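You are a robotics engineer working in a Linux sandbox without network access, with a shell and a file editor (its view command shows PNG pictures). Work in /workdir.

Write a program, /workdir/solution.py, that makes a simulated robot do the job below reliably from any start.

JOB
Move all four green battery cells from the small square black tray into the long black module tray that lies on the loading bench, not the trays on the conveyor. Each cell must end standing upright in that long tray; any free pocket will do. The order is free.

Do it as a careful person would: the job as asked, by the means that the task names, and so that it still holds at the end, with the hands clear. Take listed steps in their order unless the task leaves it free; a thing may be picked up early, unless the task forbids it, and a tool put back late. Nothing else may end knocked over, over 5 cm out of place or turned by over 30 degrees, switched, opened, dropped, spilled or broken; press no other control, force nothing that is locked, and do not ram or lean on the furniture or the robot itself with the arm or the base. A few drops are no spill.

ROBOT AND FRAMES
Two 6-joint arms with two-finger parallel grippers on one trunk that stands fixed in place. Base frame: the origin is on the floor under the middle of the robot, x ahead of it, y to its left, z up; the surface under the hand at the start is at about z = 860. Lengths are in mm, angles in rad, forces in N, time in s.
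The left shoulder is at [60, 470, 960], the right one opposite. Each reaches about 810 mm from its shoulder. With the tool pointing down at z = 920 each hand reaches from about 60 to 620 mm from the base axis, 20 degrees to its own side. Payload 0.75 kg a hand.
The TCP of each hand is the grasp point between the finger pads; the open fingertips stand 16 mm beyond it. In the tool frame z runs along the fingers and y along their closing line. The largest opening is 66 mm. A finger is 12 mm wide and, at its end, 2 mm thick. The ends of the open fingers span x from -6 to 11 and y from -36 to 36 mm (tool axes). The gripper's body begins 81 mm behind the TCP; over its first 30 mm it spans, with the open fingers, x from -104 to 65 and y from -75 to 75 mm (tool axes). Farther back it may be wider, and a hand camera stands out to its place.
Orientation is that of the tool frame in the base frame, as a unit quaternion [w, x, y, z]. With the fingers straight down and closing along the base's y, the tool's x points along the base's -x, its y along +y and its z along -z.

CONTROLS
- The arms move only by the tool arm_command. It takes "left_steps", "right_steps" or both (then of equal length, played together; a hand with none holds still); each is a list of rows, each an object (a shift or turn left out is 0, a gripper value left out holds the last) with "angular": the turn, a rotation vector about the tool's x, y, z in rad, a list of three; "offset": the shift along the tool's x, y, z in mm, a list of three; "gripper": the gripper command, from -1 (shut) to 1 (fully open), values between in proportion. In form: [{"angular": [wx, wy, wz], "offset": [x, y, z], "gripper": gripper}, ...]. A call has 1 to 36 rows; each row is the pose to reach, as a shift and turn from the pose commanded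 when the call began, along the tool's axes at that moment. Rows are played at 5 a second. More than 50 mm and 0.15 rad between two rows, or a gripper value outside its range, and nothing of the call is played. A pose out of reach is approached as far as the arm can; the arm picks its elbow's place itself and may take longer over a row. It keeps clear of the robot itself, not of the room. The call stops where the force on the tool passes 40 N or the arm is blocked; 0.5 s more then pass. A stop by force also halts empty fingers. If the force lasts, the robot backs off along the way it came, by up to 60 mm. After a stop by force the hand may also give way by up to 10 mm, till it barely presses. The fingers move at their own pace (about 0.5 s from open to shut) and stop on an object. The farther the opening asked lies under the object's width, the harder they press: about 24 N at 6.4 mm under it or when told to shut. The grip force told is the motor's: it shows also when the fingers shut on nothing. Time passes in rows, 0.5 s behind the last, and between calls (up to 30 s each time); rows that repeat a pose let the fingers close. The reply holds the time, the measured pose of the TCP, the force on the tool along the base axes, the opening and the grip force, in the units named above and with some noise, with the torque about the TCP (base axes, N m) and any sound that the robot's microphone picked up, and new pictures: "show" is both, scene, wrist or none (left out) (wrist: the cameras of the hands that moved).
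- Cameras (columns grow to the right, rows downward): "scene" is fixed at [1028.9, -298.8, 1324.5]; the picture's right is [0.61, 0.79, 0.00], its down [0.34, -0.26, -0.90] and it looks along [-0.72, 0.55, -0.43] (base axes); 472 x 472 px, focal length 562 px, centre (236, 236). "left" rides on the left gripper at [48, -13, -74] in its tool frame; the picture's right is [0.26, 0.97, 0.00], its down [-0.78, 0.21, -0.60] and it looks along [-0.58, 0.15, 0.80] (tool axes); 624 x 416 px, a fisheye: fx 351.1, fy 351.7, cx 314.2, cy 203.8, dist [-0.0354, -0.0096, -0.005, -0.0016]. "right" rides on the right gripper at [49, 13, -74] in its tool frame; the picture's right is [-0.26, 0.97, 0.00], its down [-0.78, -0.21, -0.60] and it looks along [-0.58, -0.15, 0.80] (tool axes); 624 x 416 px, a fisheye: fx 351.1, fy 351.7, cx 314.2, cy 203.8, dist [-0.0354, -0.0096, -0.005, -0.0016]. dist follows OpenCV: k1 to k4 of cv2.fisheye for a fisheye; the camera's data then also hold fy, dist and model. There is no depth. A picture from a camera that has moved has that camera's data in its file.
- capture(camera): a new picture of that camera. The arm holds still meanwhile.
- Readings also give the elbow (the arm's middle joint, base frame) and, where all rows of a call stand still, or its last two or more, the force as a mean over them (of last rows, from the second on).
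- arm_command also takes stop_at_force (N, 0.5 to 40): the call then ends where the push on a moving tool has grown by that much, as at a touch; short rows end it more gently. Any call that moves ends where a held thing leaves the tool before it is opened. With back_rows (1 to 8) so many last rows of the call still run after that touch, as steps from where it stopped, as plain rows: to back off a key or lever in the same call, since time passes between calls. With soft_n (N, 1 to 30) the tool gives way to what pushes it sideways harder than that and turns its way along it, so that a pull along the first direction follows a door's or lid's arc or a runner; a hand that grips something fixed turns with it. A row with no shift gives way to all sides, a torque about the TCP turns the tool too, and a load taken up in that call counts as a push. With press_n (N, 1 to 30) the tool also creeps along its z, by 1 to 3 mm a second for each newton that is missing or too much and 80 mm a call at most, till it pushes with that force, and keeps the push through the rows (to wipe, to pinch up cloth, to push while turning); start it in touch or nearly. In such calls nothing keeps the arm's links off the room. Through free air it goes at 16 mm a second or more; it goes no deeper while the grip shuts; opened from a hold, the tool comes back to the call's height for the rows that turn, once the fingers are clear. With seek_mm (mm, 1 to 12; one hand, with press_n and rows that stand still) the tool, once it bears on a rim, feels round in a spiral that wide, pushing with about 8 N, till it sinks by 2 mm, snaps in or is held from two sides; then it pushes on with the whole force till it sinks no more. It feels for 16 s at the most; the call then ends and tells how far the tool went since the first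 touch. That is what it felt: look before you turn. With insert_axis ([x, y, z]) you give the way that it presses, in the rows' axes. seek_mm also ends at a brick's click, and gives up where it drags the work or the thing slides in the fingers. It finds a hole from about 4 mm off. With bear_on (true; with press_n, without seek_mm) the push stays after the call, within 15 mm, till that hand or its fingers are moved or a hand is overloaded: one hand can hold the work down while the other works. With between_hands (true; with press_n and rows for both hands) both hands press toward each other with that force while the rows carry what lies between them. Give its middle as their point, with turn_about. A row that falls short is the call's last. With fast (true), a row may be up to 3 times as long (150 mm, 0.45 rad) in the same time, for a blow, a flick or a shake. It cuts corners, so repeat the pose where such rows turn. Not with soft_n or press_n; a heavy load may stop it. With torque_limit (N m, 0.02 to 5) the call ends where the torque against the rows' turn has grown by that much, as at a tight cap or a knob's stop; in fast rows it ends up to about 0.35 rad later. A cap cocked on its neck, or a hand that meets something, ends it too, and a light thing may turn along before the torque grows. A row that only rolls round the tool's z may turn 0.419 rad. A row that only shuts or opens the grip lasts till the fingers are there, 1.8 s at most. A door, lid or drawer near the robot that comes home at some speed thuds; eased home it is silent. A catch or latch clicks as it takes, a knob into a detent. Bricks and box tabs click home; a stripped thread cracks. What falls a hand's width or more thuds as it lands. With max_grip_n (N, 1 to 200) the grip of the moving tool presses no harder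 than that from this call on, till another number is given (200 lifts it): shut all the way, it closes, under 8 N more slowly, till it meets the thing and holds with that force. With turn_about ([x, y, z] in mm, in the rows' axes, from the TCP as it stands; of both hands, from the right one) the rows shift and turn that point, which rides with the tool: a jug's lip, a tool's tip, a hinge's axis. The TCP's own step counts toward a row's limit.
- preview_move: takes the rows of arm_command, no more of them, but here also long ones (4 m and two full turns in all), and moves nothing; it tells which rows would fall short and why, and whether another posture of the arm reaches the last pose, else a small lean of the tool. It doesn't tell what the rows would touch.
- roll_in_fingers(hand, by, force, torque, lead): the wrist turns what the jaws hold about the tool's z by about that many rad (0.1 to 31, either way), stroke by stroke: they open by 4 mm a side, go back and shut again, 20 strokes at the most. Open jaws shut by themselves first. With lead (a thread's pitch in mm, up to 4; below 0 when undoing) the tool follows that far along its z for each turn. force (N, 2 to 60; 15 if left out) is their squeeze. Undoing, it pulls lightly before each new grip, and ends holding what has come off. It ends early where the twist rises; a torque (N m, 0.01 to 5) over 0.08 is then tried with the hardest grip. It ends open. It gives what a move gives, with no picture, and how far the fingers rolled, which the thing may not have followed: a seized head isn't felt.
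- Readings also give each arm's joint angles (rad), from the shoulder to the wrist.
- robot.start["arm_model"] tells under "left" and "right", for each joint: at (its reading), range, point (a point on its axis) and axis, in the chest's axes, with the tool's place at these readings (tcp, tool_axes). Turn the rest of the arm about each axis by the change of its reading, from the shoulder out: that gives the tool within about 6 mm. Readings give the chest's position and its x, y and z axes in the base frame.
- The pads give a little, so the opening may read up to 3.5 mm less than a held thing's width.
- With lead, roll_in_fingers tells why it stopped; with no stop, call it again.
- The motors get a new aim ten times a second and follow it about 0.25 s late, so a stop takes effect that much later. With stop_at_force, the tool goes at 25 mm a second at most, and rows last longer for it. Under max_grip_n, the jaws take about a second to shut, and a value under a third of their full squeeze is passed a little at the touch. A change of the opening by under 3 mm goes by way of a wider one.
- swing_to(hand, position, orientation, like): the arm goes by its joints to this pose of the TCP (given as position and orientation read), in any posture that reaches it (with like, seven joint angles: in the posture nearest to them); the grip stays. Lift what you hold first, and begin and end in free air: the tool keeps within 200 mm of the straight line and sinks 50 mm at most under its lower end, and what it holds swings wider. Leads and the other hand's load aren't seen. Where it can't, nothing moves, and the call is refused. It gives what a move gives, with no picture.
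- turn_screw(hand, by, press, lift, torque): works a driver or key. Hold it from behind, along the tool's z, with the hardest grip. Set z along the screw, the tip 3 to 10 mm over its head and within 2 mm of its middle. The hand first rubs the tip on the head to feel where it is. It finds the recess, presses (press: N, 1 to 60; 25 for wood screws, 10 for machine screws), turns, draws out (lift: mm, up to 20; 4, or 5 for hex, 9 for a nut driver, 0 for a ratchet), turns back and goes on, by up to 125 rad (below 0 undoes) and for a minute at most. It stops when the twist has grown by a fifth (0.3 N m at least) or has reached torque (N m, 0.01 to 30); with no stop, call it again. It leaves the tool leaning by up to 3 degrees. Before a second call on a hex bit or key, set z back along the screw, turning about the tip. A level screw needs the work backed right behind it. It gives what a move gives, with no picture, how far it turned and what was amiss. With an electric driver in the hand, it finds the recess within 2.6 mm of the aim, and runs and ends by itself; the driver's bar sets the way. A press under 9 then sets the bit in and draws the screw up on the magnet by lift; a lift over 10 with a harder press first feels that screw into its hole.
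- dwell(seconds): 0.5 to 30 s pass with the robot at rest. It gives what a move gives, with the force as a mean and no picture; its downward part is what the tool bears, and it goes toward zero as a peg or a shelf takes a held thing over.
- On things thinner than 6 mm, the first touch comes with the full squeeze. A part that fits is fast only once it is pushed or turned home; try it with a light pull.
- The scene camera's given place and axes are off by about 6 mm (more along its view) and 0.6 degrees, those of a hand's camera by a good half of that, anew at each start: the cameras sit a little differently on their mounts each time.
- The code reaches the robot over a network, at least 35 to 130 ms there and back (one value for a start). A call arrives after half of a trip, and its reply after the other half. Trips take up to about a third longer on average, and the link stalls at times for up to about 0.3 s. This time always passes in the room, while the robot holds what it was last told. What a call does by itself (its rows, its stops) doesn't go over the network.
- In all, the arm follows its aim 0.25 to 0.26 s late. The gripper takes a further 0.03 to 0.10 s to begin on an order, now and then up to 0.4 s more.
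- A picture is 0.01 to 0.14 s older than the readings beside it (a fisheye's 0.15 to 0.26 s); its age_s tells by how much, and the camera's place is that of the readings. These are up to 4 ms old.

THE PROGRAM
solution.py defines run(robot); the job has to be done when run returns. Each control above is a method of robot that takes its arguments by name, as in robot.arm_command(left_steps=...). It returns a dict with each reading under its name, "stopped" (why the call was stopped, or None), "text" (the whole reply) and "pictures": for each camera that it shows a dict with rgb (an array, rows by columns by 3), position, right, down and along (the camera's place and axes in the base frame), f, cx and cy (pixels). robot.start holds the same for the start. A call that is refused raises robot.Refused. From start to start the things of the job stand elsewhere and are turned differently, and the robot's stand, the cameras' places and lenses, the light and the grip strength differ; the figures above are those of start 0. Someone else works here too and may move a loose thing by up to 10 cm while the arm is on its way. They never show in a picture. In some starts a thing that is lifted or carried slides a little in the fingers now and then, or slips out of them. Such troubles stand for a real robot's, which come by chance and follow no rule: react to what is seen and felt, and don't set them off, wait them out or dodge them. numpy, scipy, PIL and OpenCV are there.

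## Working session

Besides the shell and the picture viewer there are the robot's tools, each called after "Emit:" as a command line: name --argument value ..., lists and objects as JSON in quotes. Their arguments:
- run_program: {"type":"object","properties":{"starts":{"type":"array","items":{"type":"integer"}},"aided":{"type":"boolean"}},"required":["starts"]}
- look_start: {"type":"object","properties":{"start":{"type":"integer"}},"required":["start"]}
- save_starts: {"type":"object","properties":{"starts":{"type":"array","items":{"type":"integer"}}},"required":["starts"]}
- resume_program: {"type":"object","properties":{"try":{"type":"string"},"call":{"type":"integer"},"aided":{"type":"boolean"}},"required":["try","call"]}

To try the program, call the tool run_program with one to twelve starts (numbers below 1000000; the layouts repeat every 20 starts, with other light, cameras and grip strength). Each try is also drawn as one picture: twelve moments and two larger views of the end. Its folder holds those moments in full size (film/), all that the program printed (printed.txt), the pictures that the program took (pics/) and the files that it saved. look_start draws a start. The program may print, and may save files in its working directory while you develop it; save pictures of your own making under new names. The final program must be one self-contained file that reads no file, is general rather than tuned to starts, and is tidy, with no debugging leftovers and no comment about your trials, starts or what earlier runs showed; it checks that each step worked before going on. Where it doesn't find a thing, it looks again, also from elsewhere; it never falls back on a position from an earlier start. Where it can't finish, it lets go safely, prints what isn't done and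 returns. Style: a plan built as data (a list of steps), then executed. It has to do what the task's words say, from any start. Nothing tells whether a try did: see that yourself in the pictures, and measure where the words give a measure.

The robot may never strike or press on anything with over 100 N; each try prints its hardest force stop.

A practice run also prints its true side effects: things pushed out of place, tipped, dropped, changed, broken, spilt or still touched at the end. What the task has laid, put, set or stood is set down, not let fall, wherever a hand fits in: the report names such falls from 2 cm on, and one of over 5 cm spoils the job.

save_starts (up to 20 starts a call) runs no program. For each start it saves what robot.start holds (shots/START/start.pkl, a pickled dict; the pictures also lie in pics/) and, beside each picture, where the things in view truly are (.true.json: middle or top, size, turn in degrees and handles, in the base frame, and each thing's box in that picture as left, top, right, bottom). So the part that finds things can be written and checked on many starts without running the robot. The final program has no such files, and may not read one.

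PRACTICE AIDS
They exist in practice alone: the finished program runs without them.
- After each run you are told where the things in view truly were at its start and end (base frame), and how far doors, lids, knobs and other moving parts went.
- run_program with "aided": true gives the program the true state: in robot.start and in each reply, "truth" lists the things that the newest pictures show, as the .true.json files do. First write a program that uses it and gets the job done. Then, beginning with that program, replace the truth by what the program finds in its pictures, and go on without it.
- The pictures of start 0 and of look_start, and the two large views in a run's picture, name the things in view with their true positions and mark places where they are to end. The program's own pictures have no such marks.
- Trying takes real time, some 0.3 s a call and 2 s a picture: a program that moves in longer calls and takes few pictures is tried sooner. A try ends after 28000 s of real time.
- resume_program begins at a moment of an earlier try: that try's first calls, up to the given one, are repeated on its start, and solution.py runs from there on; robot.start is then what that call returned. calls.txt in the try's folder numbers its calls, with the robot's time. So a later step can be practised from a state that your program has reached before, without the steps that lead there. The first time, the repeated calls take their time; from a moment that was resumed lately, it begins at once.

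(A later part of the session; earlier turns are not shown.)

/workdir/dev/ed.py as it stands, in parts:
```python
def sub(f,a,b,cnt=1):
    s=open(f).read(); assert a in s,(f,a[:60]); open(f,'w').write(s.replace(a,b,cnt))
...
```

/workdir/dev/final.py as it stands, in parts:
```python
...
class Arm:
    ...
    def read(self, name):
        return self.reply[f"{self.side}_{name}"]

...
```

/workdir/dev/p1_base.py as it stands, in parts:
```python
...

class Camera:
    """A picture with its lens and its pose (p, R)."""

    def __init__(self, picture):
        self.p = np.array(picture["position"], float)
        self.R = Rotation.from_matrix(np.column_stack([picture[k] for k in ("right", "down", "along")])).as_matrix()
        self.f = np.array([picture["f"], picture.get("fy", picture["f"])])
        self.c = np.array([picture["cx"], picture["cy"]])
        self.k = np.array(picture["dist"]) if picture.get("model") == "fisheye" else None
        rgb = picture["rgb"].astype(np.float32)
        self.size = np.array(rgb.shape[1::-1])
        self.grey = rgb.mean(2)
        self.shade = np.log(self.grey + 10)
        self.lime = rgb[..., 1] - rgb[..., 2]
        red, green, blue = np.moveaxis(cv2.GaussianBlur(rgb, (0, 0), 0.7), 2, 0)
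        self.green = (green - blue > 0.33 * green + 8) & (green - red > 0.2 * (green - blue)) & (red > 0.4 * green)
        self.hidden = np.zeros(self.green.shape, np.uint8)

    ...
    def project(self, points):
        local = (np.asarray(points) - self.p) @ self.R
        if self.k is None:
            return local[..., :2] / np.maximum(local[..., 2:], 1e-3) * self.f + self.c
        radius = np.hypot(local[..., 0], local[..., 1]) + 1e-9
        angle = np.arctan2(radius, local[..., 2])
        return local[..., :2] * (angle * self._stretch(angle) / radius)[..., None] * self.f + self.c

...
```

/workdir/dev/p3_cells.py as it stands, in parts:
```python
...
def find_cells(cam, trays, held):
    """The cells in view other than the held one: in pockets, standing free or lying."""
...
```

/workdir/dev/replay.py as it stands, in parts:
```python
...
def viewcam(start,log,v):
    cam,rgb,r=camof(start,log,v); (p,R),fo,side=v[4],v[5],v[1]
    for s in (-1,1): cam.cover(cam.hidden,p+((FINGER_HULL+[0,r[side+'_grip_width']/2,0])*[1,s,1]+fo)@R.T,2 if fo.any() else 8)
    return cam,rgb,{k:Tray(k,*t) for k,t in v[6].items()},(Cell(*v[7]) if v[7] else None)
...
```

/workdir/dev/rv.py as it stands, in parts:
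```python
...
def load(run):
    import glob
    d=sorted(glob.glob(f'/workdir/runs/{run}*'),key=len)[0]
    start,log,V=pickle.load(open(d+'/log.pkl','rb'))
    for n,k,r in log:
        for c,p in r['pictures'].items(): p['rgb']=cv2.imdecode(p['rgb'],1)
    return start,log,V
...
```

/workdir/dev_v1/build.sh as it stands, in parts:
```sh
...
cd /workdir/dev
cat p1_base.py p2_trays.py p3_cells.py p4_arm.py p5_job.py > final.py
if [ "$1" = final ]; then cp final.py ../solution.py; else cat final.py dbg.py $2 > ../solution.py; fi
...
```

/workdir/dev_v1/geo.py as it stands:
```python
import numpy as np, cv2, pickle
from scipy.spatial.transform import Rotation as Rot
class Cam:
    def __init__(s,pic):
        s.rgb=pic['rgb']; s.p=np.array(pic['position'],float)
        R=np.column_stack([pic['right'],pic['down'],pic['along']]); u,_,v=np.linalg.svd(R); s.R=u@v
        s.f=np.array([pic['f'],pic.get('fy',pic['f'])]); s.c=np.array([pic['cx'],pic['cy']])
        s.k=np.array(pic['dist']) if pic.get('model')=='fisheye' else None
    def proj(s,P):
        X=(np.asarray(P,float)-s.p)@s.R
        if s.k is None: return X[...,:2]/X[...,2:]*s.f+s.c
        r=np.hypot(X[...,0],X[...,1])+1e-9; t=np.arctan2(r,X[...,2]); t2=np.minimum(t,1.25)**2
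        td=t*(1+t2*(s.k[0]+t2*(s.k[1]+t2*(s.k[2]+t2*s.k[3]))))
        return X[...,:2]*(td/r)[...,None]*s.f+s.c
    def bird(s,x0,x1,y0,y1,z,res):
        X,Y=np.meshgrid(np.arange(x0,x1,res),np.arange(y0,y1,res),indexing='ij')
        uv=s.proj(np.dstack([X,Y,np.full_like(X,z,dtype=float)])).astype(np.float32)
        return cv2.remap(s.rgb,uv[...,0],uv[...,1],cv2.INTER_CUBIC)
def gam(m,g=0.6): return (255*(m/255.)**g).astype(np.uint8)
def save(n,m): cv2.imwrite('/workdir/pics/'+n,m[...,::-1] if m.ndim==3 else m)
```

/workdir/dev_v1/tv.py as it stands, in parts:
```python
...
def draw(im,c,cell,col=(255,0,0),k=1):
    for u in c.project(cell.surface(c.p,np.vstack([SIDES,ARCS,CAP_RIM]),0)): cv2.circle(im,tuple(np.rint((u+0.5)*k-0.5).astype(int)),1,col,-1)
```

```bash
cd /workdir/dev; cat p5_job.py
```

```text
# ---------------------------------------------------------------- the job

@dataclass
class Step:
    action: str               # a method of Job
    place: np.ndarray = None  # roughly where, for the steps that need it


@dataclass
class Sighting:
    place: np.ndarray
    upright: bool
    done: bool


PICKING = [Step("grasp"), Step("lift")]
PLACING = [Step("carry"), Step("insert"), Step("release")]


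class Job:
    def __init__(self, robot):
        self.robot = robot
        self.arms = [Arm(robot, side) for side in ("left", "right")]
        self.arm = None     # the one at work
        self.view = None    # its latest
        self.trays = {}     # as last seen
        self.taken = []     # where cells have been seen since the last survey, or a pocket would not do
        self.hints = []     # where a cell has left the fingers
        self.cell = None    # the one to be picked up
        self.pocket = None  # the one it is to go into
        self.setbacks = 0   # since it was gripped

    # -- looking

    def look(self, arm=None, fresh=True):
        arm = arm or self.arm
        cam, pockets, patches = arm.level(arm.camera(fresh))
        self.view = View(cam, pockets, identify_trays(cam, pockets, patches, self.trays))
        self.trays.update(self.view.trays)
        if arm.held is not None:
            if not arm.gripping:
                raise Trouble("the cell has left the fingers")
            p, R = arm.pose
            expected = arm.held.carried(p, R)
            self.view.held = find_held_cell(cam, expected, p + R @ arm.pad, R, HIDDEN_Z if patches else 0)
            arm.held = self.view.held.carried(-p @ R, R.T)
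        return self.view

    def see_held(self):
        held = self.look().held
        if not held.support:
            raise Trouble("the cell is not to be made out between the fingers")
        return held

    def look_at(self, place, z):
        """Looks from the height z, with the place in a part of the picture that the fingers and their load leave free."""
        arm = self.arm
        yaw = arm.facing(place)
        slant, aside = (0.4, 0.0) if arm.held is None else (0.2, 30 * arm.outward)
        for lean in LEANS:
            back = (z + 75 - TRAY_TOP_Z) * np.tan(slant + 0.65 * lean) - 50
            p, R = at_height(place, z) + turn(yaw * UP) @ [-back, aside, 0], tool_axes(yaw, lean)
            if arm.posture(p, R) is not None:
                arm.travel(p, R)
                return self.look()
        raise Trouble(f"the {arm.side} arm cannot look at {place.round()}")

    def lookouts(self, sightings):
        """Places worth a look, the likeliest first."""
        def unexplained(place, within):
            return all(apart(place, sighting.place) > within for sighting in sightings)

        spots = green_spots(Camera(self.robot.capture(camera="scene")["pictures"]["scene"]))
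        yield from self.hints[-1:]
        for spot in spots:
            if unexplained(spot, 60):
                yield np.mean([other for other in spots if apart(other, spot) < 200], 0)
        yield from (place for place in spots + thinned(self.taken + self.hints, 40) if unexplained(place, 45))
        if "square" in self.trays:
            yield self.trays["square"].middle
        middle = self.trays["long"].middle[1] if "long" in self.trays else 0
        for y in (100, 300, 480, -100, -300, -480):
            for x in (330, 500, 650):
                yield np.array([x, middle + y, TRAY_TOP_Z])

    def survey(self):
        """Looks round till the long tray and all the cells are found."""
        sightings = []
        for place in self.lookouts(sightings):
            self.engage(self.arm_for([place]))
            try:
                view = self.look_at(place, LOOKOUT_Z)
            except Trouble as trouble:
                print(trouble)
                continue
            earlier = list(sightings)
            for cell in view.cells:
                sighting = Sighting(cell.middle, cell.upright, view.seated(cell))
                same = min(earlier, key=lambda other: apart(other.place, cell.middle), default=None)
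                if same is None or apart(same.place, cell.middle) > 35:
                    sightings.append(sighting)
                else:
                    earlier = [other for other in earlier if other is not same]
                    same.done = same.done or sighting.done
            if len(sightings) >= CELL_COUNT and "long" in self.trays:
                break
        return sightings

    # -- the arms' turns

    def arm_for(self, *targets):
        """The arm with the least reach to go to one place of each of the targets."""
        def stretch(arm):
            return max(apart(places, arm.shoulder).min() for places in targets) - 25 * (arm is self.arm)
        return min(self.arms, key=stretch)

    @staticmethod
    def park(arm):
        home = at_height(arm.shoulder + [240, 0, 0], LOOKOUT_Z)
        if length(arm.pose[0] - home) > 30:
            arm.travel(home, tool_axes(0.0, 0.0))

    def engage(self, arm):
        """Makes this the arm at work, with the other out of its way."""
        if arm is not self.arm:
            self.park(next(other for other in self.arms if other is not arm))
            self.arm = arm

    def measure_fingers(self):
        """Finds the fingertips against the bare bench, since the camera sits a little differently on each mount."""
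        arm = self.arm
        for spot in arm.side_spots(TRAVEL_Z):
            arm.travel(spot, tool_axes(0.0, 0.0))
            cam, (p, R) = arm.camera(), arm.pose
            offset = find_finger_offset(cam.at((cam.p - p) @ R, R.T @ cam.R), arm.read("grip_width"))
            if offset is not None:
                arm.finger_offset = offset
                break
        arm.fingers_measured = True

    # -- picking up

    def find(self, place):
        """Goes to the cell near this place with the arm that reaches best."""
        self.engage(self.arm_for([place], self.free_pockets(LEANS[-1], place)))
        self.arm.set_opening(FULL_OPENING)
        if not self.arm.fingers_measured:
            self.measure_fingers()
        view = self.look_at(place, TRAVEL_Z + 20)
        waiting = [cell for cell in view.cells if not view.seated(cell)]
        if not waiting:
            raise Trouble(f"no cell to be moved is near {place.round()}")
        self.cell = min(waiting, key=lambda cell: apart(cell.middle, place))

    def grip_axes(self, point):
        """The tool's axes for gripping a standing cell, leaning as little as the reach to it and to the long tray allows."""
        arm = self.arm
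        for lean in LEANS:
            R = tool_axes(arm.facing(point), lean)
            pockets = at_height(self.free_pockets(lean, point)[:3], point[2])
            if arm.reaches(point - R @ arm.pad, R) and all(arm.reaches(p, tool_axes(arm.facing(p), lean)) for p in pockets):
                return R
        raise Trouble(f"the {arm.side} arm cannot reach the cell at {point.round()}")

    def see_cell(self):
        """Finds the cell anew. Gives the point where it is to be gripped."""
        cell = min(self.look().cells, key=lambda cell: apart(cell.middle, self.cell.middle), default=None)
        if cell is None or apart(cell.middle, self.cell.middle) > 20 or abs(cell.axis @ self.cell.axis) < 0.9:
            raise Trouble("the cell is no longer where it was")
        self.cell = Cell(cell.middle, cell.axis * np.sign(cell.axis @ self.cell.axis))
        return self.cell.grip_point

    def grasp(self):
        """Comes down round the cell in stages, finding it anew at each, and shuts the fingers."""
        arm = self.arm
        if not self.cell.upright:
            raise Trouble("the cell is lying")
        R = self.grip_axes(self.cell.grip_point)
        arm.travel(self.cell.grip_point + 55 * UP - R @ arm.pad, R)
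        for height in (12, 0, 0, 0, None):
            point = self.see_cell()
            miss = arm.place_of(arm.pad) - point
            if length(miss * FLAT) < (1.5 if height is not None else 3) and abs(miss[2]) < 4:
                break
            if height is None:
                raise Trouble("the fingers do not settle round the cell")
            arm.move(point + height * UP - R @ arm.pad, R, pace=8)
        self.shut()

    def shut(self):
        arm = self.arm
        arm.set_opening(0)
        if not arm.gripping:
            raise Trouble("the fingers did not close on the cell")
        p, R = arm.pose
        arm.held, self.setbacks = self.cell.carried(-p @ R, R.T), 0
        self.taken = [place for place in self.taken if apart(place, self.cell.middle) > 35]

    def lift(self):
        arm = self.arm
        p, R = arm.pose
        if arm.place_of(arm.held.foot)[2] < TRAY_TOP_Z + 5:
            arm.move(p + 25 * UP, R, pace=4)
        arm.rise_clear()
        if self.see_held().foot[2] < TRAY_TOP_Z + 30:
            raise Trouble("the cell did not come up")

    # -- putting down

    def free_pockets(self, lean, leaving=None):
        """The long tray's pockets that leave the fingers room, nearest first. leaving: a cell that is not in the way.

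        The camera needs other pockets to go by: on both sides and, unless it leans to look ahead, before them."""
        tray = self.trays["long"]
        pockets = tray.pockets[(tray.margins(tray.pockets) > [45 if lean < 0.2 else 25, 70]).all(1)]
        for place in self.taken:
            if leaving is None or apart(place, leaving) > 35:
                pockets = pockets[apart(pockets, place) > CELL_SPACING]
        if not len(pockets):
            raise Trouble("the long tray has no room")
        return pockets[np.argsort(apart(pockets, self.arm.shoulder))]

    def pose_over(self, place, z, swivel=0.0):
        """The tool's pose that has the held cell upright over the place, its foot at the height z."""
        arm = self.arm
        R = tool_axes(arm.facing(place) + swivel, arm.held_lean)
        R = turn(np.cross(R @ arm.held.axis, UP)) @ R
        return at_height(place, z) - R @ arm.held.foot, R

    def first_in_reach(self, pockets):
        return next((p for p in pockets[:5] if self.arm.posture(*self.pose_over(p, TRAY_TOP_Z + 35)) is not None), None)

    def carry(self):
        """Takes the cell over a pocket that is seen to be free."""
        arm = self.arm
        if not -0.35 < arm.held_lean < LEANS[-1] + 0.05:
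            raise Trouble("the cell sits crosswise in the fingers")
        for _ in range(3):
            wanted = self.first_in_reach(self.free_pockets(arm.held_lean))
            if wanted is None:
                break
            view = self.look_at(wanted, TRAVEL_Z + 10)
            self.taken += [cell.middle for cell in view.cells]
            pockets = self.free_pockets(arm.held_lean)
            if "long" in view.trays:
                empty = cKDTree(view.pockets).query(pockets)[0] < 2
                self.pocket = self.first_in_reach(pockets[empty & (apart(pockets, wanted) < 70)])
                if self.pocket is not None:
                    arm.travel(*self.pose_over(self.pocket, TRAY_TOP_Z + 35))
                    return
        raise Trouble("no free pocket of the long tray is in sight and reach")

    def see_pocket(self):
        """Finds the pocket and the held cell anew. Gives the height of the cell's foot."""
        held, tray = self.see_held(), self.view.trays.get("long")
        if tray is None or apart(tray.nearest(self.pocket), self.pocket) > 7:
            raise Trouble("the pocket is no longer where it was")
        self.pocket = tray.nearest(self.pocket)
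        return held.foot[2]

    def insert(self):
        """Lowers the cell to the pocket's floor; where it misses the mouth, it starts over."""
        arm = self.arm
        z = self.see_pocket()
        if any(apart(cell.middle, self.pocket) < CELL_SPACING - 15 for cell in self.view.cells):
            raise Trouble("another cell is too near the pocket")
        for _ in range(8):
            if z > TRAY_TOP_Z - 5:
                arm.move(*self.pose_over(self.pocket, TRAY_TOP_Z + 13), pace=5)
                self.see_pocket()
            aim = at_height(self.pocket, FLOOR_Z) - AIM_SHORT * heading(arm.facing(self.pocket))
            arm.feel_down(arm.held.foot, aim, TRAY_TOP_Z + 1)
            z = self.see_pocket()
            if z < FLOOR_Z + 2:
                return
        raise Trouble("the cell does not go into the pocket")

    def release(self):
        """Lets go, rises and sees that the cell stands in its pocket."""
        pocket, self.pocket, self.arm.held = self.pocket, None, None
        self.taken.append(pocket)
        self.arm.set_opening(RELEASE_OPENING)
        view = self.look_at(pocket, TRAVEL_Z + 10)
        if not any(view.seated(cell) and apart(cell.foot, pocket) < 15 for cell in view.cells):
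            raise Trouble("the cell is not seen standing in its pocket")

    def stand(self):
        """Stands the held cell on a bare part of the bench, from where it can be gripped anew."""
        arm = self.arm
        swivel = -1.1 * arm.outward if arm.held_lean > 0.6 else 0.0  # keeps the wrist bent
        for spot in arm.side_spots(BENCH_Z):
            if arm.posture(*self.pose_over(spot, BENCH_Z, swivel)) is None:
                continue
            under_hand = spot + grid(np.arange(-140, 50, 5.0), np.arange(-50, 51, 5.0), [0]) @ turn((arm.facing(spot) + swivel) * UP).T
            if (not any(tray.covers(under_hand, 25).any() for tray in self.trays.values())
                    and self.look_at(under_hand.mean(0), LOOKOUT_Z).bare(under_hand)):
                break
        else:
            raise Trouble("no bare part of the bench is in reach")
        arm.travel(*self.pose_over(spot, BENCH_Z + 50, swivel))
        self.look()
        arm.move(*self.pose_over(spot, BENCH_Z + 22, swivel), pace=5)
        arm.feel_down(arm.held.foot, at_height(arm.place_of(arm.held.foot), BENCH_Z - 15), BENCH_Z + 9)
        arm.held = None
        self.hints.append(spot)
        arm.set_opening(FULL_OPENING)
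        arm.rise_clear()

    # -- planning and running

    def plan(self):
        """The steps that are left, and how many cells stand in the long tray."""
        arm = self.arm
        if arm is not None and arm.held is not None:
            return [Step("lift")] + PLACING if self.setbacks < 3 else [Step("stand")], None
        sightings = self.survey()
        self.taken = [sighting.place for sighting in sightings]
        waiting = [sighting for sighting in sightings if not sighting.done and "long" in self.trays]
        waiting.sort(key=lambda sighting: (not sighting.upright, -self.arm.outward * sighting.place[1]))
        steps = [step for sighting in waiting for step in [Step("find", sighting.place)] + PICKING + PLACING]
        return steps, sum(sighting.done for sighting in sightings)

    def execute(self, steps):
        for step in steps:
            getattr(self, step.action)(*([] if step.place is None else [step.place]))

    def recover(self):
        """After a trouble: a pocket that was tried is left alone, and an empty hand opens and rises."""
        arm, self.setbacks = self.arm, self.setbacks + 1
        if self.pocket is not None:
            self.taken.append(self.pocket)
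            self.pocket = None
        if arm is not None and (arm.held is None or not arm.gripping):
            if arm.held is not None:
                self.hints.append(arm.pose[0])
            arm.held = None
            arm.set_opening(max(arm.read("grip_width"), RELEASE_OPENING))
            arm.rise_clear()

    def run(self):
        for arm in self.arms:
            self.look(arm, fresh=False)
        placed = None
        for _ in range(ROUNDS):
            try:
                self.recover()
                steps, placed = self.plan()
                if not steps:
                    break
                self.execute(steps)
            except (Trouble, self.robot.Refused) as trouble:
                print(f"Trying again: {trouble}")
        for arm in self.arms:
            try:
                self.park(arm)
            except Trouble as trouble:
                print(trouble)
        print("placed", placed)


def run(robot):
    Job(robot).run()
```

```bash
cd /workdir/dev; cat dbg.py x_drop.py replay.py rv.py tr.sh st.py ed.py; ls /workdir /workdir/runs 2>/dev/null | head -80
```

```text
# development wrapper: logging only
import pickle as _pk, time as _t, os as _os
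np.set_printoptions(suppress=True,linewidth=220,precision=1)
class _Rec:
    def __init__(s,robot): s._r=robot; s.start=robot.start; s.Refused=robot.Refused; s.log=[]
    def __getattr__(s,n):
        def f(**k):
            r=getattr(s._r,n)(**k); s.log.append((n,k,r)); return r
        return f
_F=open('trace.txt','w') if _os.path.exists('printed.txt') else None
def _p(*a): print(*a,file=_F,flush=True)
def _wrap(cls,name,after=None,before=None):
    f=getattr(cls,name)
    def g(self,*a,**k):
        if before: before(self,*a,**k)
        try: r=f(self,*a,**k)
        except Trouble as e:
            if name in ('execute','plan'): _p('!! TROUBLE',e)
            raise
        if after: after(self,r,*a,**k)
        return r
    setattr(cls,name,g)
def _mv(s,r,p,R,pace=25): _p('  move #%d'%len(s.robot.log),s.side[0],'t',s.reply['time_s'],p,'err',s.pose[0]-p,'rot',np.degrees(rotvec_of(s.pose[1]@R.T)),'lean %.0f'%np.degrees(np.arccos(-R[2,2].clip(-1,1))),'F',s.read('wrist_force'))
def _lk(s,v,arm=None,fresh=True):
    a=arm or s.arm
    _p('  look #%d'%len(s.robot.log),a.side[0],len(v.pockets),{k:t.middle[:2].round().tolist() for k,t in v.trays.items()},'rise %.1f'%a.rise,np.degrees(rotvec_of(a.droop)),*(['held',a.held.middle-a.pad,np.degrees(a.held.axis[:2]),'%.2f'%a.held.support] if a.held is not None else []))
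    s.robot.views.append((len(s.robot.log),a.side,v.cam.p,v.cam.R,a.pose,a.finger_offset,v.trays,v.held))
_fc=find_cells
def find_cells(*a):
    r=_fc(*a); _p('    cells',*['%s %.2f/%.2f;'%(c.middle,c.axis[2],c.support) for c in r]); return r
_wrap(Arm,'move',_mv); _wrap(Job,'look',_lk)
def _nd(s,r,point,shift):
    j=s.robot.job
    f=s.place_of(point)-(at_height(j.pocket,TRAY_TOP_Z) if s.held is not None and j.pocket is not None else 0)
    T=turn(s.facing(s.pose[0])*UP)
    _p('   nudge #%d'%len(s.robot.log),shift@T,'->',f@T,'Fz',s.read('wrist_force')[2])
_wrap(Arm,'nudge',_nd)
_wrap(Job,'see_pocket',lambda s,r:_p('    foot',(s.view.held.foot-at_height(s.pocket,TRAY_TOP_Z))@turn(s.arm.facing(s.arm.pose[0])*UP)))
_wrap(Job,'measure_fingers',lambda s,r:_p('  fingers',s.arm.side,s.arm.finger_offset))
for _n in ['find','grasp','lift','carry','insert','release','survey','execute','plan']+[n for n in ['stand','let_go'] if hasattr(Job,n)]:
    _wrap(Job,_n,before=(lambda n:lambda s,*a,**k:_p(n.upper(),*(a if n=='find' else [])))(_n))
_T0=_t.time()
def _dump(rec):
    import cv2 as _c
    log=[(n,k,{**r,'pictures':{c:{**p,'rgb':_c.imencode('.png',p['rgb'])[1]} for c,p in (r.get('pictures') or {}).items()}}) for n,k,r in rec.log]
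    V=[(n,s,p,R,po,fo,{k:(t_.yaw,t_.pockets) for k,t_ in tr.items()},(h.middle,h.axis) if h else None) for n,s,p,R,po,fo,tr,h in rec.views]
    _pk.dump((rec.start,log,V),open('log.pkl','wb')); _p('real %.0f cpu %.0f'%(_t.time()-_T0,_t.process_time()))
def run(robot):
    rec=_Rec(robot); rec.views=[]
    try: rec.job=Job(rec); rec.job.run()
    finally: _dump(rec)

def run(robot):
    rec=_Rec(robot); rec.views=[]; j=rec.job=Job(rec)
    try:
        for a in j.arms: j.look(a,fresh=False)
        steps,_=j.plan()
        j.execute(steps[:3]); j.stand(); print('stood',j.hints)
        j.look_at(j.hints[-1],LOOKOUT_Z); print([(c.middle,c.axis,c.support) for c in j.view.cells])
        j.find(j.hints[-1]); j.grasp(); j.lift()
        arm=j.arm; spot=arm.side_spots(0)[2]
        arm.travel(at_height(spot,925),tool_axes(0.0,0.6))
        arm.held=None; arm.set_opening(66); robot.dwell(seconds=3); arm.rise_clear()
        for k in range(2):
            j.look_at(spot,LOOKOUT_Z); print([(c.middle,c.axis,c.support) for c in j.view.cells]); robot.dwell(seconds=5)
        cell=min(j.view.cells,key=lambda c:apart(c.middle,spot))
        yaw=(bearing(cell.axis)+np.pi/2)%np.pi-np.pi/2
        for y,lean,back,z in ((yaw,0,0,950),(yaw,0,40,950),(yaw,0,90,950),(yaw,-0.5,-60,940),(yaw+np.pi*(-1 if yaw>0 else 1),0,60,950)):
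            try:
                arm.travel(at_height(cell.middle,z)-back*heading(y),tool_axes(y,lean)); j.look(); print(len(rec.log),[(c.middle,c.axis,c.support) for c in j.view.cells])
            except Trouble as e: print(e)
    finally: _dump(rec)
# replay find_cells over logged views; list all that are not seated cells
exec(open('/workdir/dev/rv.py').read().split("if __name__")[0])
import glob,multiprocessing as mp
def viewcam(start,log,v):
    cam,rgb,r=camof(start,log,v); (p,R),fo,side=v[4],v[5],v[1]
    for s in (-1,1): cam.cover(cam.hidden,p+((FINGER_HULL+[0,r[side+'_grip_width']/2,0])*[1,s,1]+fo)@R.T,2 if fo.any() else 8)
    return cam,rgb,{k:Tray(k,*t) for k,t in v[6].items()},(Cell(*v[7]) if v[7] else None)
def one(d):
    start,log,V=load(d.split('/')[-1]); out=[]; n=0
    for v in V:
        if v[4][0][2]<985 or v[0]==0: continue
        cam,rgb,trays,held=viewcam(start,log,v)
        for c in find_cells(cam,trays,held):
            if c.upright and abs(c.foot[2]-FLOOR_Z)<3 and any(apart(t.nearest(c.foot),c.foot)<4 for t in trays.values()): n+=1
            else: out.append('%s #%d %s %.2f/%.2f d%.0f %s'%(d[-11:],v[0],c.middle.round(),c.axis[2],c.support,apart(c.middle,cam.p),list(trays)))
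    return n,out
if __name__=='__main__':
    ds=[d for a in sys.argv[1:] for d in sorted(glob.glob('/workdir/runs/'+a+'*'))]
    R=mp.Pool(2).map(one,ds,1)
    print('seated',sum(r[0] for r in R),'other',sum(len(r[1]) for r in R))
    for r in R:
        for l in r[1]: print(l)
# replay views of a run: python rv.py RUN call1 call2 ...
import sys
exec(open('/workdir/dev/tv.py').read())
def load(run):
    import glob
    d=sorted(glob.glob(f'/workdir/runs/{run}*'),key=len)[0]
    start,log,V=pickle.load(open(d+'/log.pkl','rb'))
    for n,k,r in log:
        for c,p in r['pictures'].items(): p['rgb']=cv2.imdecode(p['rgb'],1)
    return start,log,V
def camof(start,log,v):
    n,side,p,R=v[:4]
    r=log[n-1][2] if n else start
    return Camera(r['pictures'][side]).at(p,R), r['pictures'][side]['rgb'], r
if __name__=='__main__':
    start,log,V=load(sys.argv[1])
    ims=[]
    for n in map(int,sys.argv[2:]):
        vs=[v for v in V if v[0]==n]
        if vs:
            v=vs[0]; cam,rgb,r=camof(start,log,v)
            im=gam(rgb).copy()
            for k,(yaw,pk) in v[6].items():
                for u in cam.project(pk): cv2.circle(im,tuple(np.rint(u).astype(int).tolist()),2,(255,255,0),-1)
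            if v[7] is not None: draw(im,cam,Cell(*v[7]))
        else:
            im=gam(list(log[n-1][2]['pictures'].values())[0]['rgb']).copy(); im=cv2.resize(im,(624,416))
        cv2.putText(im,str(n),(5,25),0,0.8,(255,0,255),2); ims.append(im)
    while len(ims)%2: ims.append(ims[0]*0)
    save('rv.png',np.vstack([np.hstack(ims[i:i+2]) for i in range(0,len(ims),2)]))
#!/bin/bash
# tr.sh RUNDIR before after : context round troubles
grep -v "nudge" /workdir/runs/$1/trace.txt | cut -c1-190 | grep -B$2 -A$3 -m${4:-2} TROUBLE
# insertion statistics: attempts per insertion with lean and reach
import re,glob,sys,numpy as np
for d in sorted(glob.glob('/workdir/runs/%s*'%sys.argv[1])):
    out=[];state=None;last=''
    for line in open(d+'/trace.txt'):
        if line.startswith('INSERT'): state=[0,None,None,[]]
        elif state is not None:
            if 'move #' in line:
                m=re.search(r'#\d+ (\w) t \S+ \[(.*?)\].*lean (\d+)',line); p=np.array(m[2].split(),float)
                state[1]=int(m[3]); state[2]=np.hypot(p[0]-60,p[1]-(470 if m[1]=='l' else -470))
            if 'look #' in line and 'nudge' in last: state[0]+=1
            if line.startswith('RELEASE') or 'TROUBLE' in line:
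                if state[0] or 'REL' in line: out.append('%d@%s/%.0f%s'%(state[0],state[1],state[2],'' if 'REL' in line else '!'))
                state=None
        last=line
    print(d.split('/')[-1],*out)
def sub(f,a,b,cnt=1):
    s=open(f).read(); assert a in s,(f,a[:60]); open(f,'w').write(s.replace(a,b,cnt))
def between(f,a,b,new):
    s=open(f).read(); i=s.index(a); j=s.index(b,i); open(f,'w').write(s[:i]+new+s[j:])
/workdir:
__pycache__
dev
dev_v1
pics
runs
shots
solution.py
start0

/workdir/runs:
002_start0
003_start0
004_start0
005_start0
005_start1
006_start0
006_start1
007_start0
007_start1
007_start2
007_start3
007_start4
007_start5
008_start10
008_start11
008_start12
008_start13
008_start14
008_start15
008_start16
008_start17
008_start6
008_start7
008_start8
008_start9
009_start10
009_start11
009_start16
009_start18
009_start19
009_start20
009_start21
009_start22
009_start23
009_start24
009_start25
009_start9
010_start0
010_start3
```

```bash
cd /workdir/dev; export OMP_NUM_THREADS=1 OPENBLAS_NUM_THREADS=1; cat tv.py; cat > t14.py <<'E'
exec(open('/workdir/dev/replay.py').read().split("def one")[0])
ims=[]
for run,n in (('010_start0',48),('010_start0',51),('010_start3',46),('010_start3',49)):
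    start,log,V=load(run)
    v=[v for v in V if v[0]==n][0]
    cam,rgb,trays,held=viewcam(start,log,v)
    y=471 if v[1]=='left' else -471
    u=cam.project(np.array([321,y,892.])); u=np.rint(u).astype(int)
    print(run,n,u)
    crop=rgb[max(u[1]-80,0):u[1]+80,u[0]-80:u[0]+80]; g=cam.green[max(u[1]-80,0):u[1]+80,u[0]-80:u[0]+80]
    crop=cv2.resize(crop,(400,400),interpolation=cv2.INTER_NEAREST); g=cv2.resize(np.dstack([g*255]*3).astype(np.uint8),(400,400),interpolation=cv2.INTER_NEAREST)
    ims.append(np.vstack([crop,g]))
    print(' bench',rgb[50:60,100:110].mean((0,1)))
    w=rgb[max(u[1]-80,0):u[1]+80,u[0]-80:u[0]+80].reshape(-1,3).astype(float); w=w[np.argsort(w[:,2]-w[:,1])[:600]]
    print(' cell',w[::75])
save('rv.png',np.hstack(ims))
E
python3 t14.py
```

```text
import os; os.environ['OMP_NUM_THREADS']='1'; os.environ['OPENBLAS_NUM_THREADS']='1'
for f in ['p1_base','p2_trays','p3_cells']: exec(compile(open(f'/workdir/dev/{f}.py').read(),f,'exec'))
import pickle,time,json
from geo import save,gam
np.set_printoptions(suppress=True,linewidth=200,precision=2)
def qR(q): return Rotation.from_quat([*q[1:],q[0]]).as_matrix()
def mk(pic,r,h):
    c=Camera(pic); p=np.array(r[h+'_position']); R=qR(r[h+'_orientation']); w=r[h+'_grip_width']
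    for s in (-1,1): c.cover(c.hidden,p+((FINGER_HULL+[0,w/2,0])*[1,s,1])@R.T,6)
    return c,p,R,w
def draw(im,c,cell,col=(255,0,0),k=1):
    for u in c.project(cell.surface(c.p,np.vstack([SIDES,ARCS,CAP_RIM]),0)): cv2.circle(im,tuple(np.rint((u+0.5)*k-0.5).astype(int)),1,col,-1)
010_start0 48 [295 122]
 bench [201.05 218.71 235.22]
 cell [[131. 186.  91.]
 [130. 184.  98.]
 [143. 191. 113.]
 [134. 185. 115.]
 [128. 175. 115.]
 [128. 172. 121.]
 [124. 164. 120.]
 [123. 161. 123.]]
010_start0 51 [298 123]
 bench [209.04 226.69 243.16]
 cell [[142. 199. 101.]
 [136. 192. 100.]
 [146. 197. 111.]
 [165. 213. 133.]
 [140. 192. 118.]
 [169. 219. 152.]
 [157. 206. 146.]
 [132. 177. 125.]]
010_start3 46 [332 125]
 bench [181.78 211.19 245.46]
 cell [[120. 183. 101.]
 [110. 166.  94.]
 [130. 194. 129.]
 [117. 173. 116.]
 [120. 174. 126.]
 [117. 167. 127.]
 [144. 197. 165.]
 [138. 188. 162.]]
010_start3 49 [330 126]
 bench [180.1  208.79 243.39]
 cell [[114. 172.  94.]
 [105. 160.  90.]
 [123. 182. 117.]
 [111. 164. 104.]
 [123. 178. 123.]
 [117. 169. 119.]
 [119. 171. 127.]
 [111. 162. 123.]]
```

View /workdir/pics/rv.png

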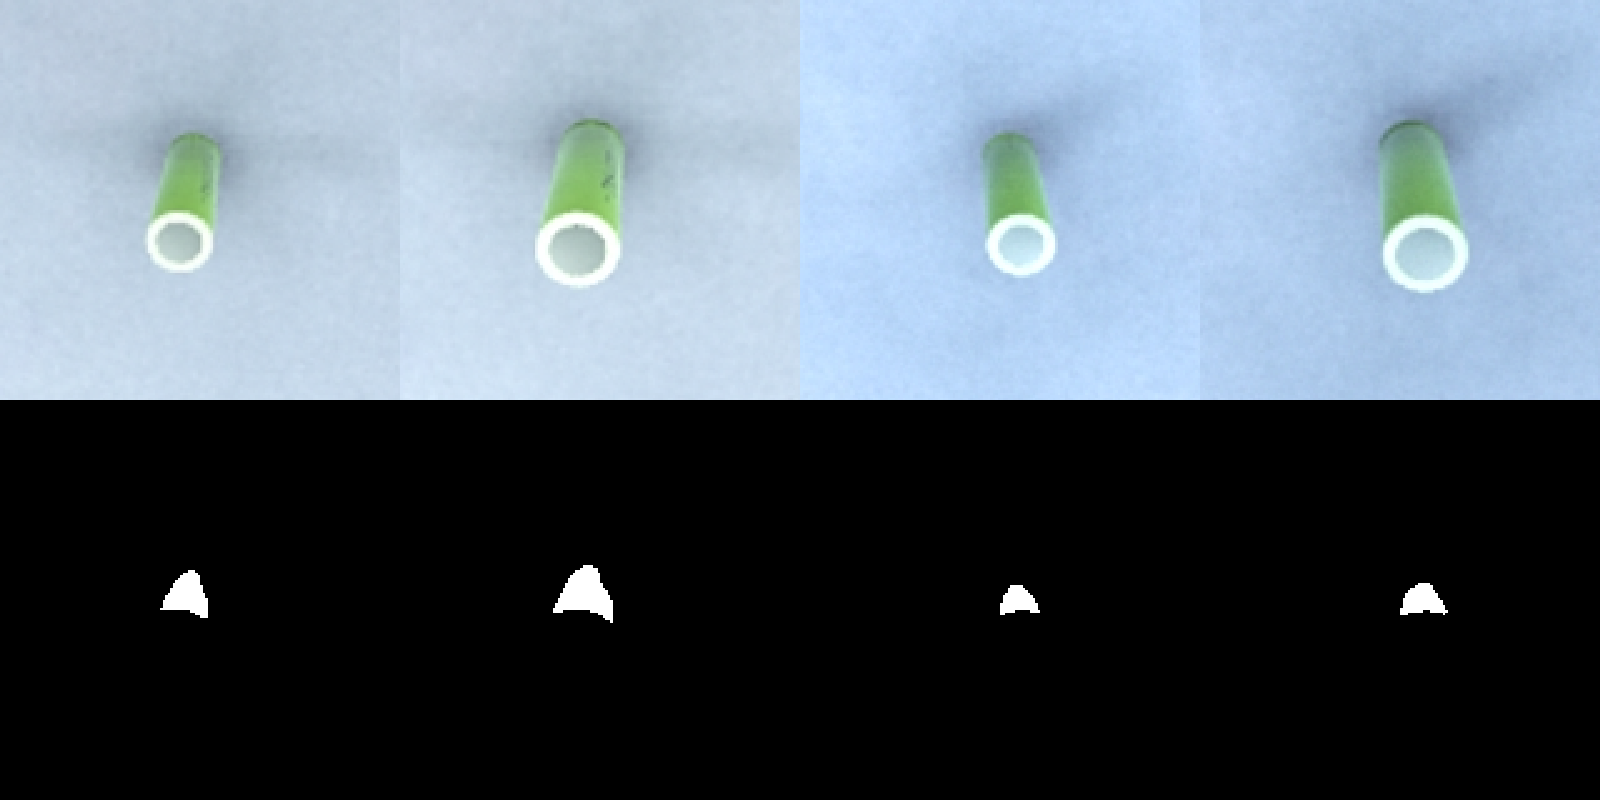

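```bash
cd /workdir/dev; export OMP_NUM_THREADS=1 OPENBLAS_NUM_THREADS=1; python3 - <<'E'
from ed import *
sub('p1_base.py',"""        red, green, blue = np.moveaxis(cv2.GaussianBlur(rgb, (0, 0), 0.7), 2, 0)
        self.green = (green - blue > 0.33 * green + 8) & (green - red > 0.2 * (green - blue)) & (red > 0.4 * green)
""","""        self.green = cell_coloured(rgb)
""")
sub('p1_base.py',"""class Camera:
""","""# ---------------------------------------------------------------- cameras

def cell_coloured(rgb):
    \"\"\"Marks the cells' vivid green, and next to it the paler green where a cell mirrors the light bench.\"\"\"
    red, green, blue = np.moveaxis(cv2.GaussianBlur(rgb, (0, 0), 0.7), 2, 0)
    vivid = (green - blue > 0.33 * green + 8) & (green - red > 0.2 * (green - blue)) & (red > 0.4 * green)
    pale = (green - np.maximum(red, blue) > 0.08 * green + 6) & (green > 90)
    _, labels = cv2.connectedComponents((vivid | pale).astype(np.uint8))
    return np.isin(labels, labels[vivid])


class Camera:
""")
E
python3 t14.py >/dev/null; time python3 replay.py 008 009 010
```

```text
seated 1205 other 111
008_start10 #24 [364. 101. 898.] 1.00/0.81 d217 ['long']
008_start10 #178 [354. 106. 898.] 1.00/0.88 d234 ['long']
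008_start11 #188 [361.  67. 898.] 1.00/0.70 d160 ['long']
008_start11 #261 [367.  66. 899.] 1.00/0.78 d156 ['long']
008_start12 #62 [405.  70. 899.] 1.00/0.85 d162 ['long']
008_start12 #90 [405.  70. 899.] 1.00/0.87 d161 ['long']
008_start12 #111 [397.  48. 899.] 1.00/0.48 d182 ['long']
008_start13 #95 [361.  17. 898.] 1.00/0.83 d192 ['long']
008_start13 #115 [361.  17. 899.] 1.00/0.85 d191 ['long']
008_start14 #62 [ 693. -277.  899.] 1.00/0.55 d304 ['long', 'square']
008_start14 #78 [361.  89. 898.] 1.00/0.81 d187 ['long']
008_start14 #82 [360.  90. 898.] 1.00/0.78 d188 ['long']
008_start14 #105 [361.  88. 898.] 1.00/0.75 d190 ['long']
008_start14 #122 [361. 102. 898.] 1.00/0.69 d155 ['long']
008_start15 #4 [ 727. -345.  869.] 0.12/0.64 d750 ['long', 'square']
008_start15 #150 [ 733. -342.  869.] 0.09/0.58 d667 ['long', 'square']
008_start16 #163 [445.  -2. 898.] 1.00/0.77 d171 ['long']
008_start17 #6 [ 720. -340.  899.] 1.00/0.75 d723 ['long', 'square']
008_start17 #57 [328. -11. 899.] 1.00/0.81 d217 ['long']
008_start17 #108 [ 715. -340.  899.] 1.00/0.77 d609 ['long', 'square']
/008_start6 #11 [ 698. -310.  891.] -0.36/0.67 d616 ['long', 'square']
/008_start6 #22 [ 692. -304.  891.] -0.32/0.66 d558 ['long', 'square']
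/008_start6 #24 [355. -28. 898.] 1.00/0.86 d182 ['long']
/008_start6 #49 [355. -29. 899.] 1.00/0.85 d207 ['long']
/008_start6 #63 [356. -26. 898.] 1.00/0.86 d212 ['long']
/008_start7 #4 [ 801. -413.  899.] 1.00/0.69 d742 ['long', 'square']
/008_start8 #4 [ 747. -244.  888.] 0.16/0.59 d588 ['long', 'square']
/008_start8 #6 [ 747. -243.  888.] 0.17/0.57 d587 ['long', 'square']
/008_start8 #13 [ 787. -286.  899.] 1.00/0.74 d633 ['long', 'square']
/008_start8 #123 [ 790. -268.  899.] 1.00/0.61 d642 ['square', 'long']
/008_start9 #231 [ 644. -240.  899.] 1.00/0.51 d184 ['long']
009_start10 #24 [364. 101. 898.] 1.00/0.73 d217 ['long']
009_start10 #101 [349.  88. 893.] 1.00/0.64 d252 ['long']
009_start16 #26 [456.  -4. 898.] 1.00/0.80 d213 ['long']
009_start18 #24 [405.  26. 898.] 1.00/0.85 d232 ['long']
009_start18 #48 [ 393. -103.  899.] 1.00/0.67 d177 ['long']
009_start18 #104 [ 504. -257.  898.] 1.00/0.77 d404 ['long']
009_start19 #46 [365. 135. 899.] 1.00/0.71 d167 ['long']
009_start19 #67 [354.  16. 899.] 1.00/0.79 d209 ['long']
009_start19 #74 [354.  15. 898.] 1.00/0.79 d211 ['long']
009_start20 #24 [386.  46. 899.] 1.00/0.67 d218 ['long']
009_start21 #28 [362. -11. 898.] 1.00/0.83 d228 ['long']
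009_start21 #54 [ 703. -376.  899.] 1.00/0.48 d454 ['long', 'square']
009_start21 #67 [359. -17. 898.] 1.00/0.78 d226 ['long']
009_start21 #110 [358. -18. 898.] 1.00/0.83 d222 ['long']
009_start22 #47 [360. 135. 898.] 1.00/0.81 d235 ['long']
009_start22 #61 [357. 144. 898.] 1.00/0.79 d217 ['long']
009_start22 #65 [357. 138. 898.] 1.00/0.87 d176 ['long']
009_start22 #144 [500. 409. 899.] 1.00/0.78 d158 ['long', 'square']
009_start23 #24 [364. -43. 898.] 1.00/0.86 d224 ['long']
009_start24 #8 [ 237. -200.  898.] 1.00/0.47 d83 ['long', 'square']
009_start24 #74 [372. -84. 898.] 1.00/0.83 d234 ['long']
009_start25 #72 [353.  89. 899.] 1.00/0.71 d212 ['long']
/009_start9 #26 [423. -66. 898.] 1.00/0.82 d213 ['long']
/009_start9 #66 [419. -72. 898.] 1.00/0.87 d232 ['long']
/009_start9 #68 [419. -67. 898.] 1.00/0.86 d155 ['long']
/009_start9 #70 [418. -67. 898.] 1.00/0.88 d152 ['long']
/009_start9 #72 [418. -67. 898.] 1.00/0.88 d150 ['long']
/009_start9 #74 [418. -68. 898.] 1.00/0.82 d150 ['long']
/009_start9 #75 [419. -68. 898.] 1.00/0.85 d150 ['long']
/009_start9 #77 [418. -68. 898.] 1.00/0.90 d150 ['long']
/009_start9 #79 [419. -68. 898.] 1.00/0.87 d150 ['long']
/009_start9 #81 [418. -67. 898.] 1.00/0.86 d151 ['long']
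/009_start9 #83 [418. -68. 898.] 1.00/0.86 d151 ['long']
/009_start9 #84 [418. -68. 898.] 1.00/0.86 d150 ['long']
/009_start9 #86 [418. -68. 898.] 1.00/0.86 d151 ['long']
/009_start9 #88 [418. -68. 898.] 1.00/0.86 d150 ['long']
/009_start9 #90 [418. -68. 898.] 1.00/0.87 d149 ['long']
/009_start9 #92 [418. -68. 898.] 1.00/0.86 d151 ['long']
/009_start9 #93 [418. -68. 898.] 1.00/0.87 d151 ['long']
/009_start9 #95 [418. -68. 898.] 1.00/0.88 d150 ['long']
/009_start9 #97 [419. -68. 898.] 1.00/0.88 d150 ['long']
/009_start9 #99 [418. -68. 898.] 1.00/0.88 d151 ['long']
/009_start9 #101 [418. -67. 898.] 1.00/0.87 d152 ['long']
/009_start9 #102 [418. -68. 898.] 1.00/0.87 d151 ['long']
/009_start9 #104 [418. -67. 898.] 1.00/0.83 d151 ['long']
/009_start9 #106 [418. -68. 898.] 1.00/0.88 d151 ['long']
/009_start9 #108 [418. -68. 898.] 1.00/0.88 d150 ['long']
/009_start9 #110 [418. -68. 898.] 1.00/0.83 d151 ['long']
/009_start9 #111 [419. -68. 898.] 1.00/0.87 d151 ['long']
/009_start9 #113 [418. -68. 898.] 1.00/0.88 d151 ['long']
/009_start9 #115 [418. -67. 898.] 1.00/0.88 d151 ['long']
/009_start9 #117 [418. -67. 899.] 1.00/0.87 d150 ['long']
/009_start9 #119 [418. -68. 898.] 1.00/0.83 d151 ['long']
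/009_start9 #120 [418. -68. 898.] 1.00/0.88 d151 ['long']
/009_start9 #122 [418. -68. 898.] 1.00/0.88 d151 ['long']
/009_start9 #124 [418. -68. 898.] 1.00/0.87 d150 ['long']
/009_start9 #126 [418. -68. 898.] 1.00/0.86 d151 ['long']
/009_start9 #128 [418. -68. 898.] 1.00/0.87 d151 ['long']
/009_start9 #129 [418. -68. 898.] 1.00/0.86 d151 ['long']
/009_start9 #131 [418. -68. 898.] 1.00/0.86 d150 ['long']
/009_start9 #133 [419. -68. 898.] 1.00/0.85 d150 ['long']
/009_start9 #135 [418. -68. 898.] 1.00/0.88 d150 ['long']
/009_start9 #137 [418. -68. 898.] 1.00/0.88 d150 ['long']
/009_start9 #138 [418. -68. 898.] 1.00/0.87 d151 ['long']
/009_start9 #140 [418. -67. 898.] 1.00/0.85 d152 ['long']
/009_start9 #142 [418. -68. 898.] 1.00/0.88 d150 ['long']
/009_start9 #144 [418. -66. 898.] 1.00/0.85 d152 []
/009_start9 #144 [ 531. -251.  899.] 1.00/0.85 d78 []
/009_start9 #146 [418. -68. 898.] 1.00/0.88 d152 ['long']
/009_start9 #147 [418. -68. 898.] 1.00/0.86 d152 ['long']
/009_start9 #149 [418. -68. 898.] 1.00/0.87 d151 ['long']
/009_start9 #151 [418. -68. 898.] 1.00/0.88 d150 ['long']
/009_start9 #153 [418. -67. 898.] 1.00/0.85 d151 ['long']
/009_start9 #155 [418. -68. 898.] 1.00/0.87 d150 ['long']
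/010_start0 #29 [278. 169. 898.] 1.00/0.78 d328 []
/010_start0 #48 [320. 466. 893.] 1.00/0.88 d108 ['square']
/010_start0 #51 [319. 467. 893.] 1.00/0.87 d86 []
/010_start3 #26 [366. -38. 899.] 1.00/0.87 d231 ['long']
/010_start3 #46 [ 320. -466.  893.] 1.00/0.87 d108 []
/010_start3 #49 [ 320. -467.  893.] 1.00/0.88 d85 []
real	0m32.631s
user	0m58.981s
sys	0m2.629s
```

View /workdir/pics/rv.png

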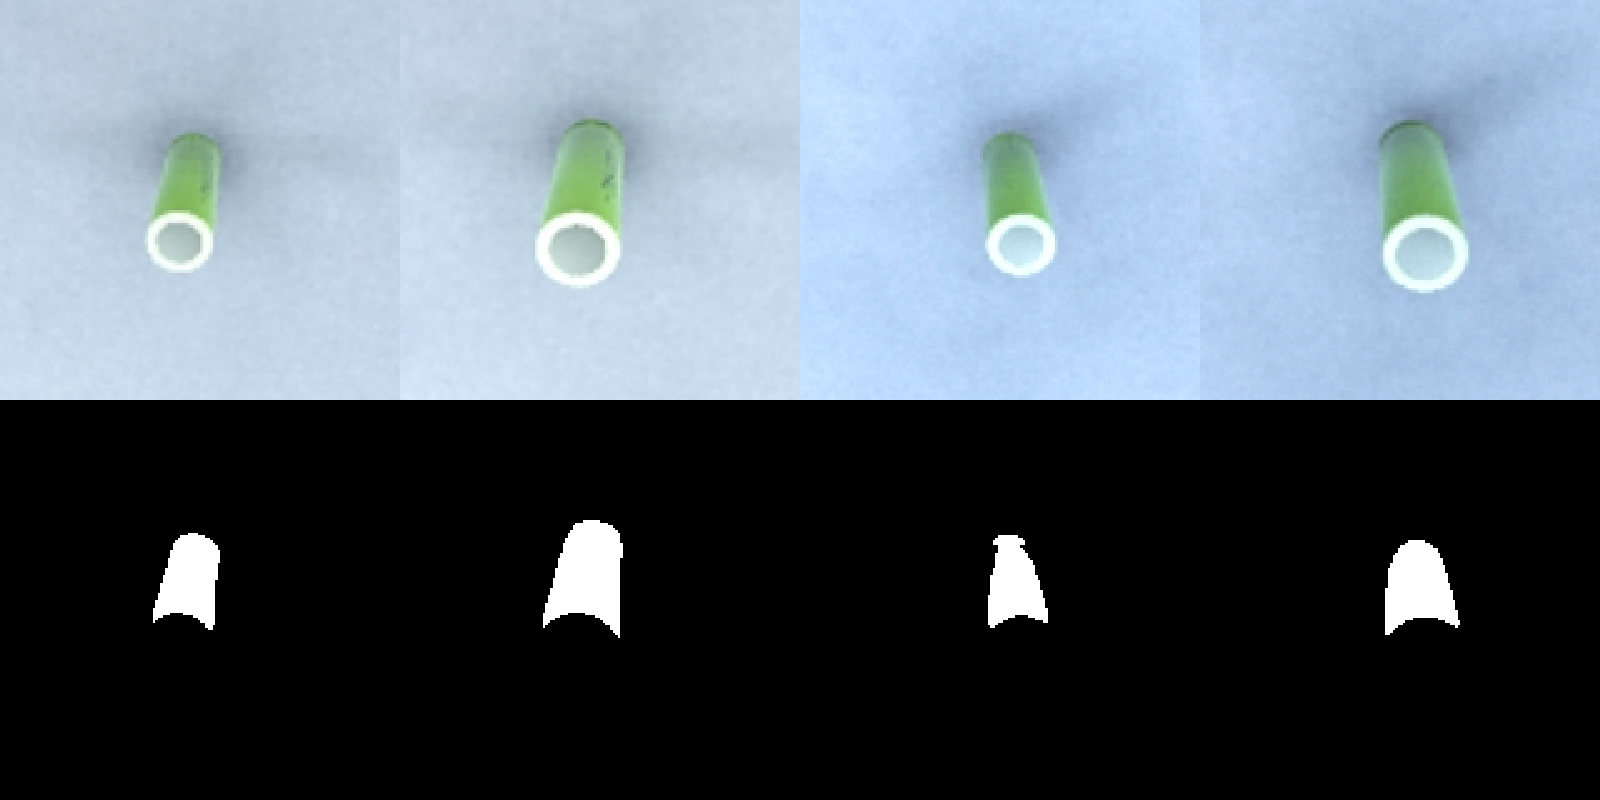

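```bash
cd /workdir/dev; export OMP_NUM_THREADS=1 OPENBLAS_NUM_THREADS=1; cat > t15.py <<'E'
exec(open('/workdir/dev/replay.py').read().split("def one")[0])
ims=[]
for a in sys.argv[1:]:
    run,n=a.split(':'); n=int(n)
    start,log,V=load(run)
    v=[v for v in V if v[0]==n][0]
    cam,rgb,trays,held=viewcam(start,log,v)
    im=gam(rgb).copy()
    cs,_=cv2.findContours(cam.green.astype(np.uint8),cv2.RETR_LIST,cv2.CHAIN_APPROX_NONE); cv2.drawContours(im,cs,-1,(255,0,255),1)
    for c in find_cells(cam,trays,held): draw(im,cam,c)
    cv2.putText(im,a,(5,25),0,0.7,(255,0,255),2); ims.append(im)
while len(ims)%2: ims.append(ims[0]*0)
save('rv.png',np.vstack([np.hstack(ims[i:i+2]) for i in range(0,len(ims),2)]))
E
python3 t15.py 008_start17:6 008_start14:62 009_start24:8 009_start22:144 009_start10:101 009_start21:54
```

```text
(no output)
```

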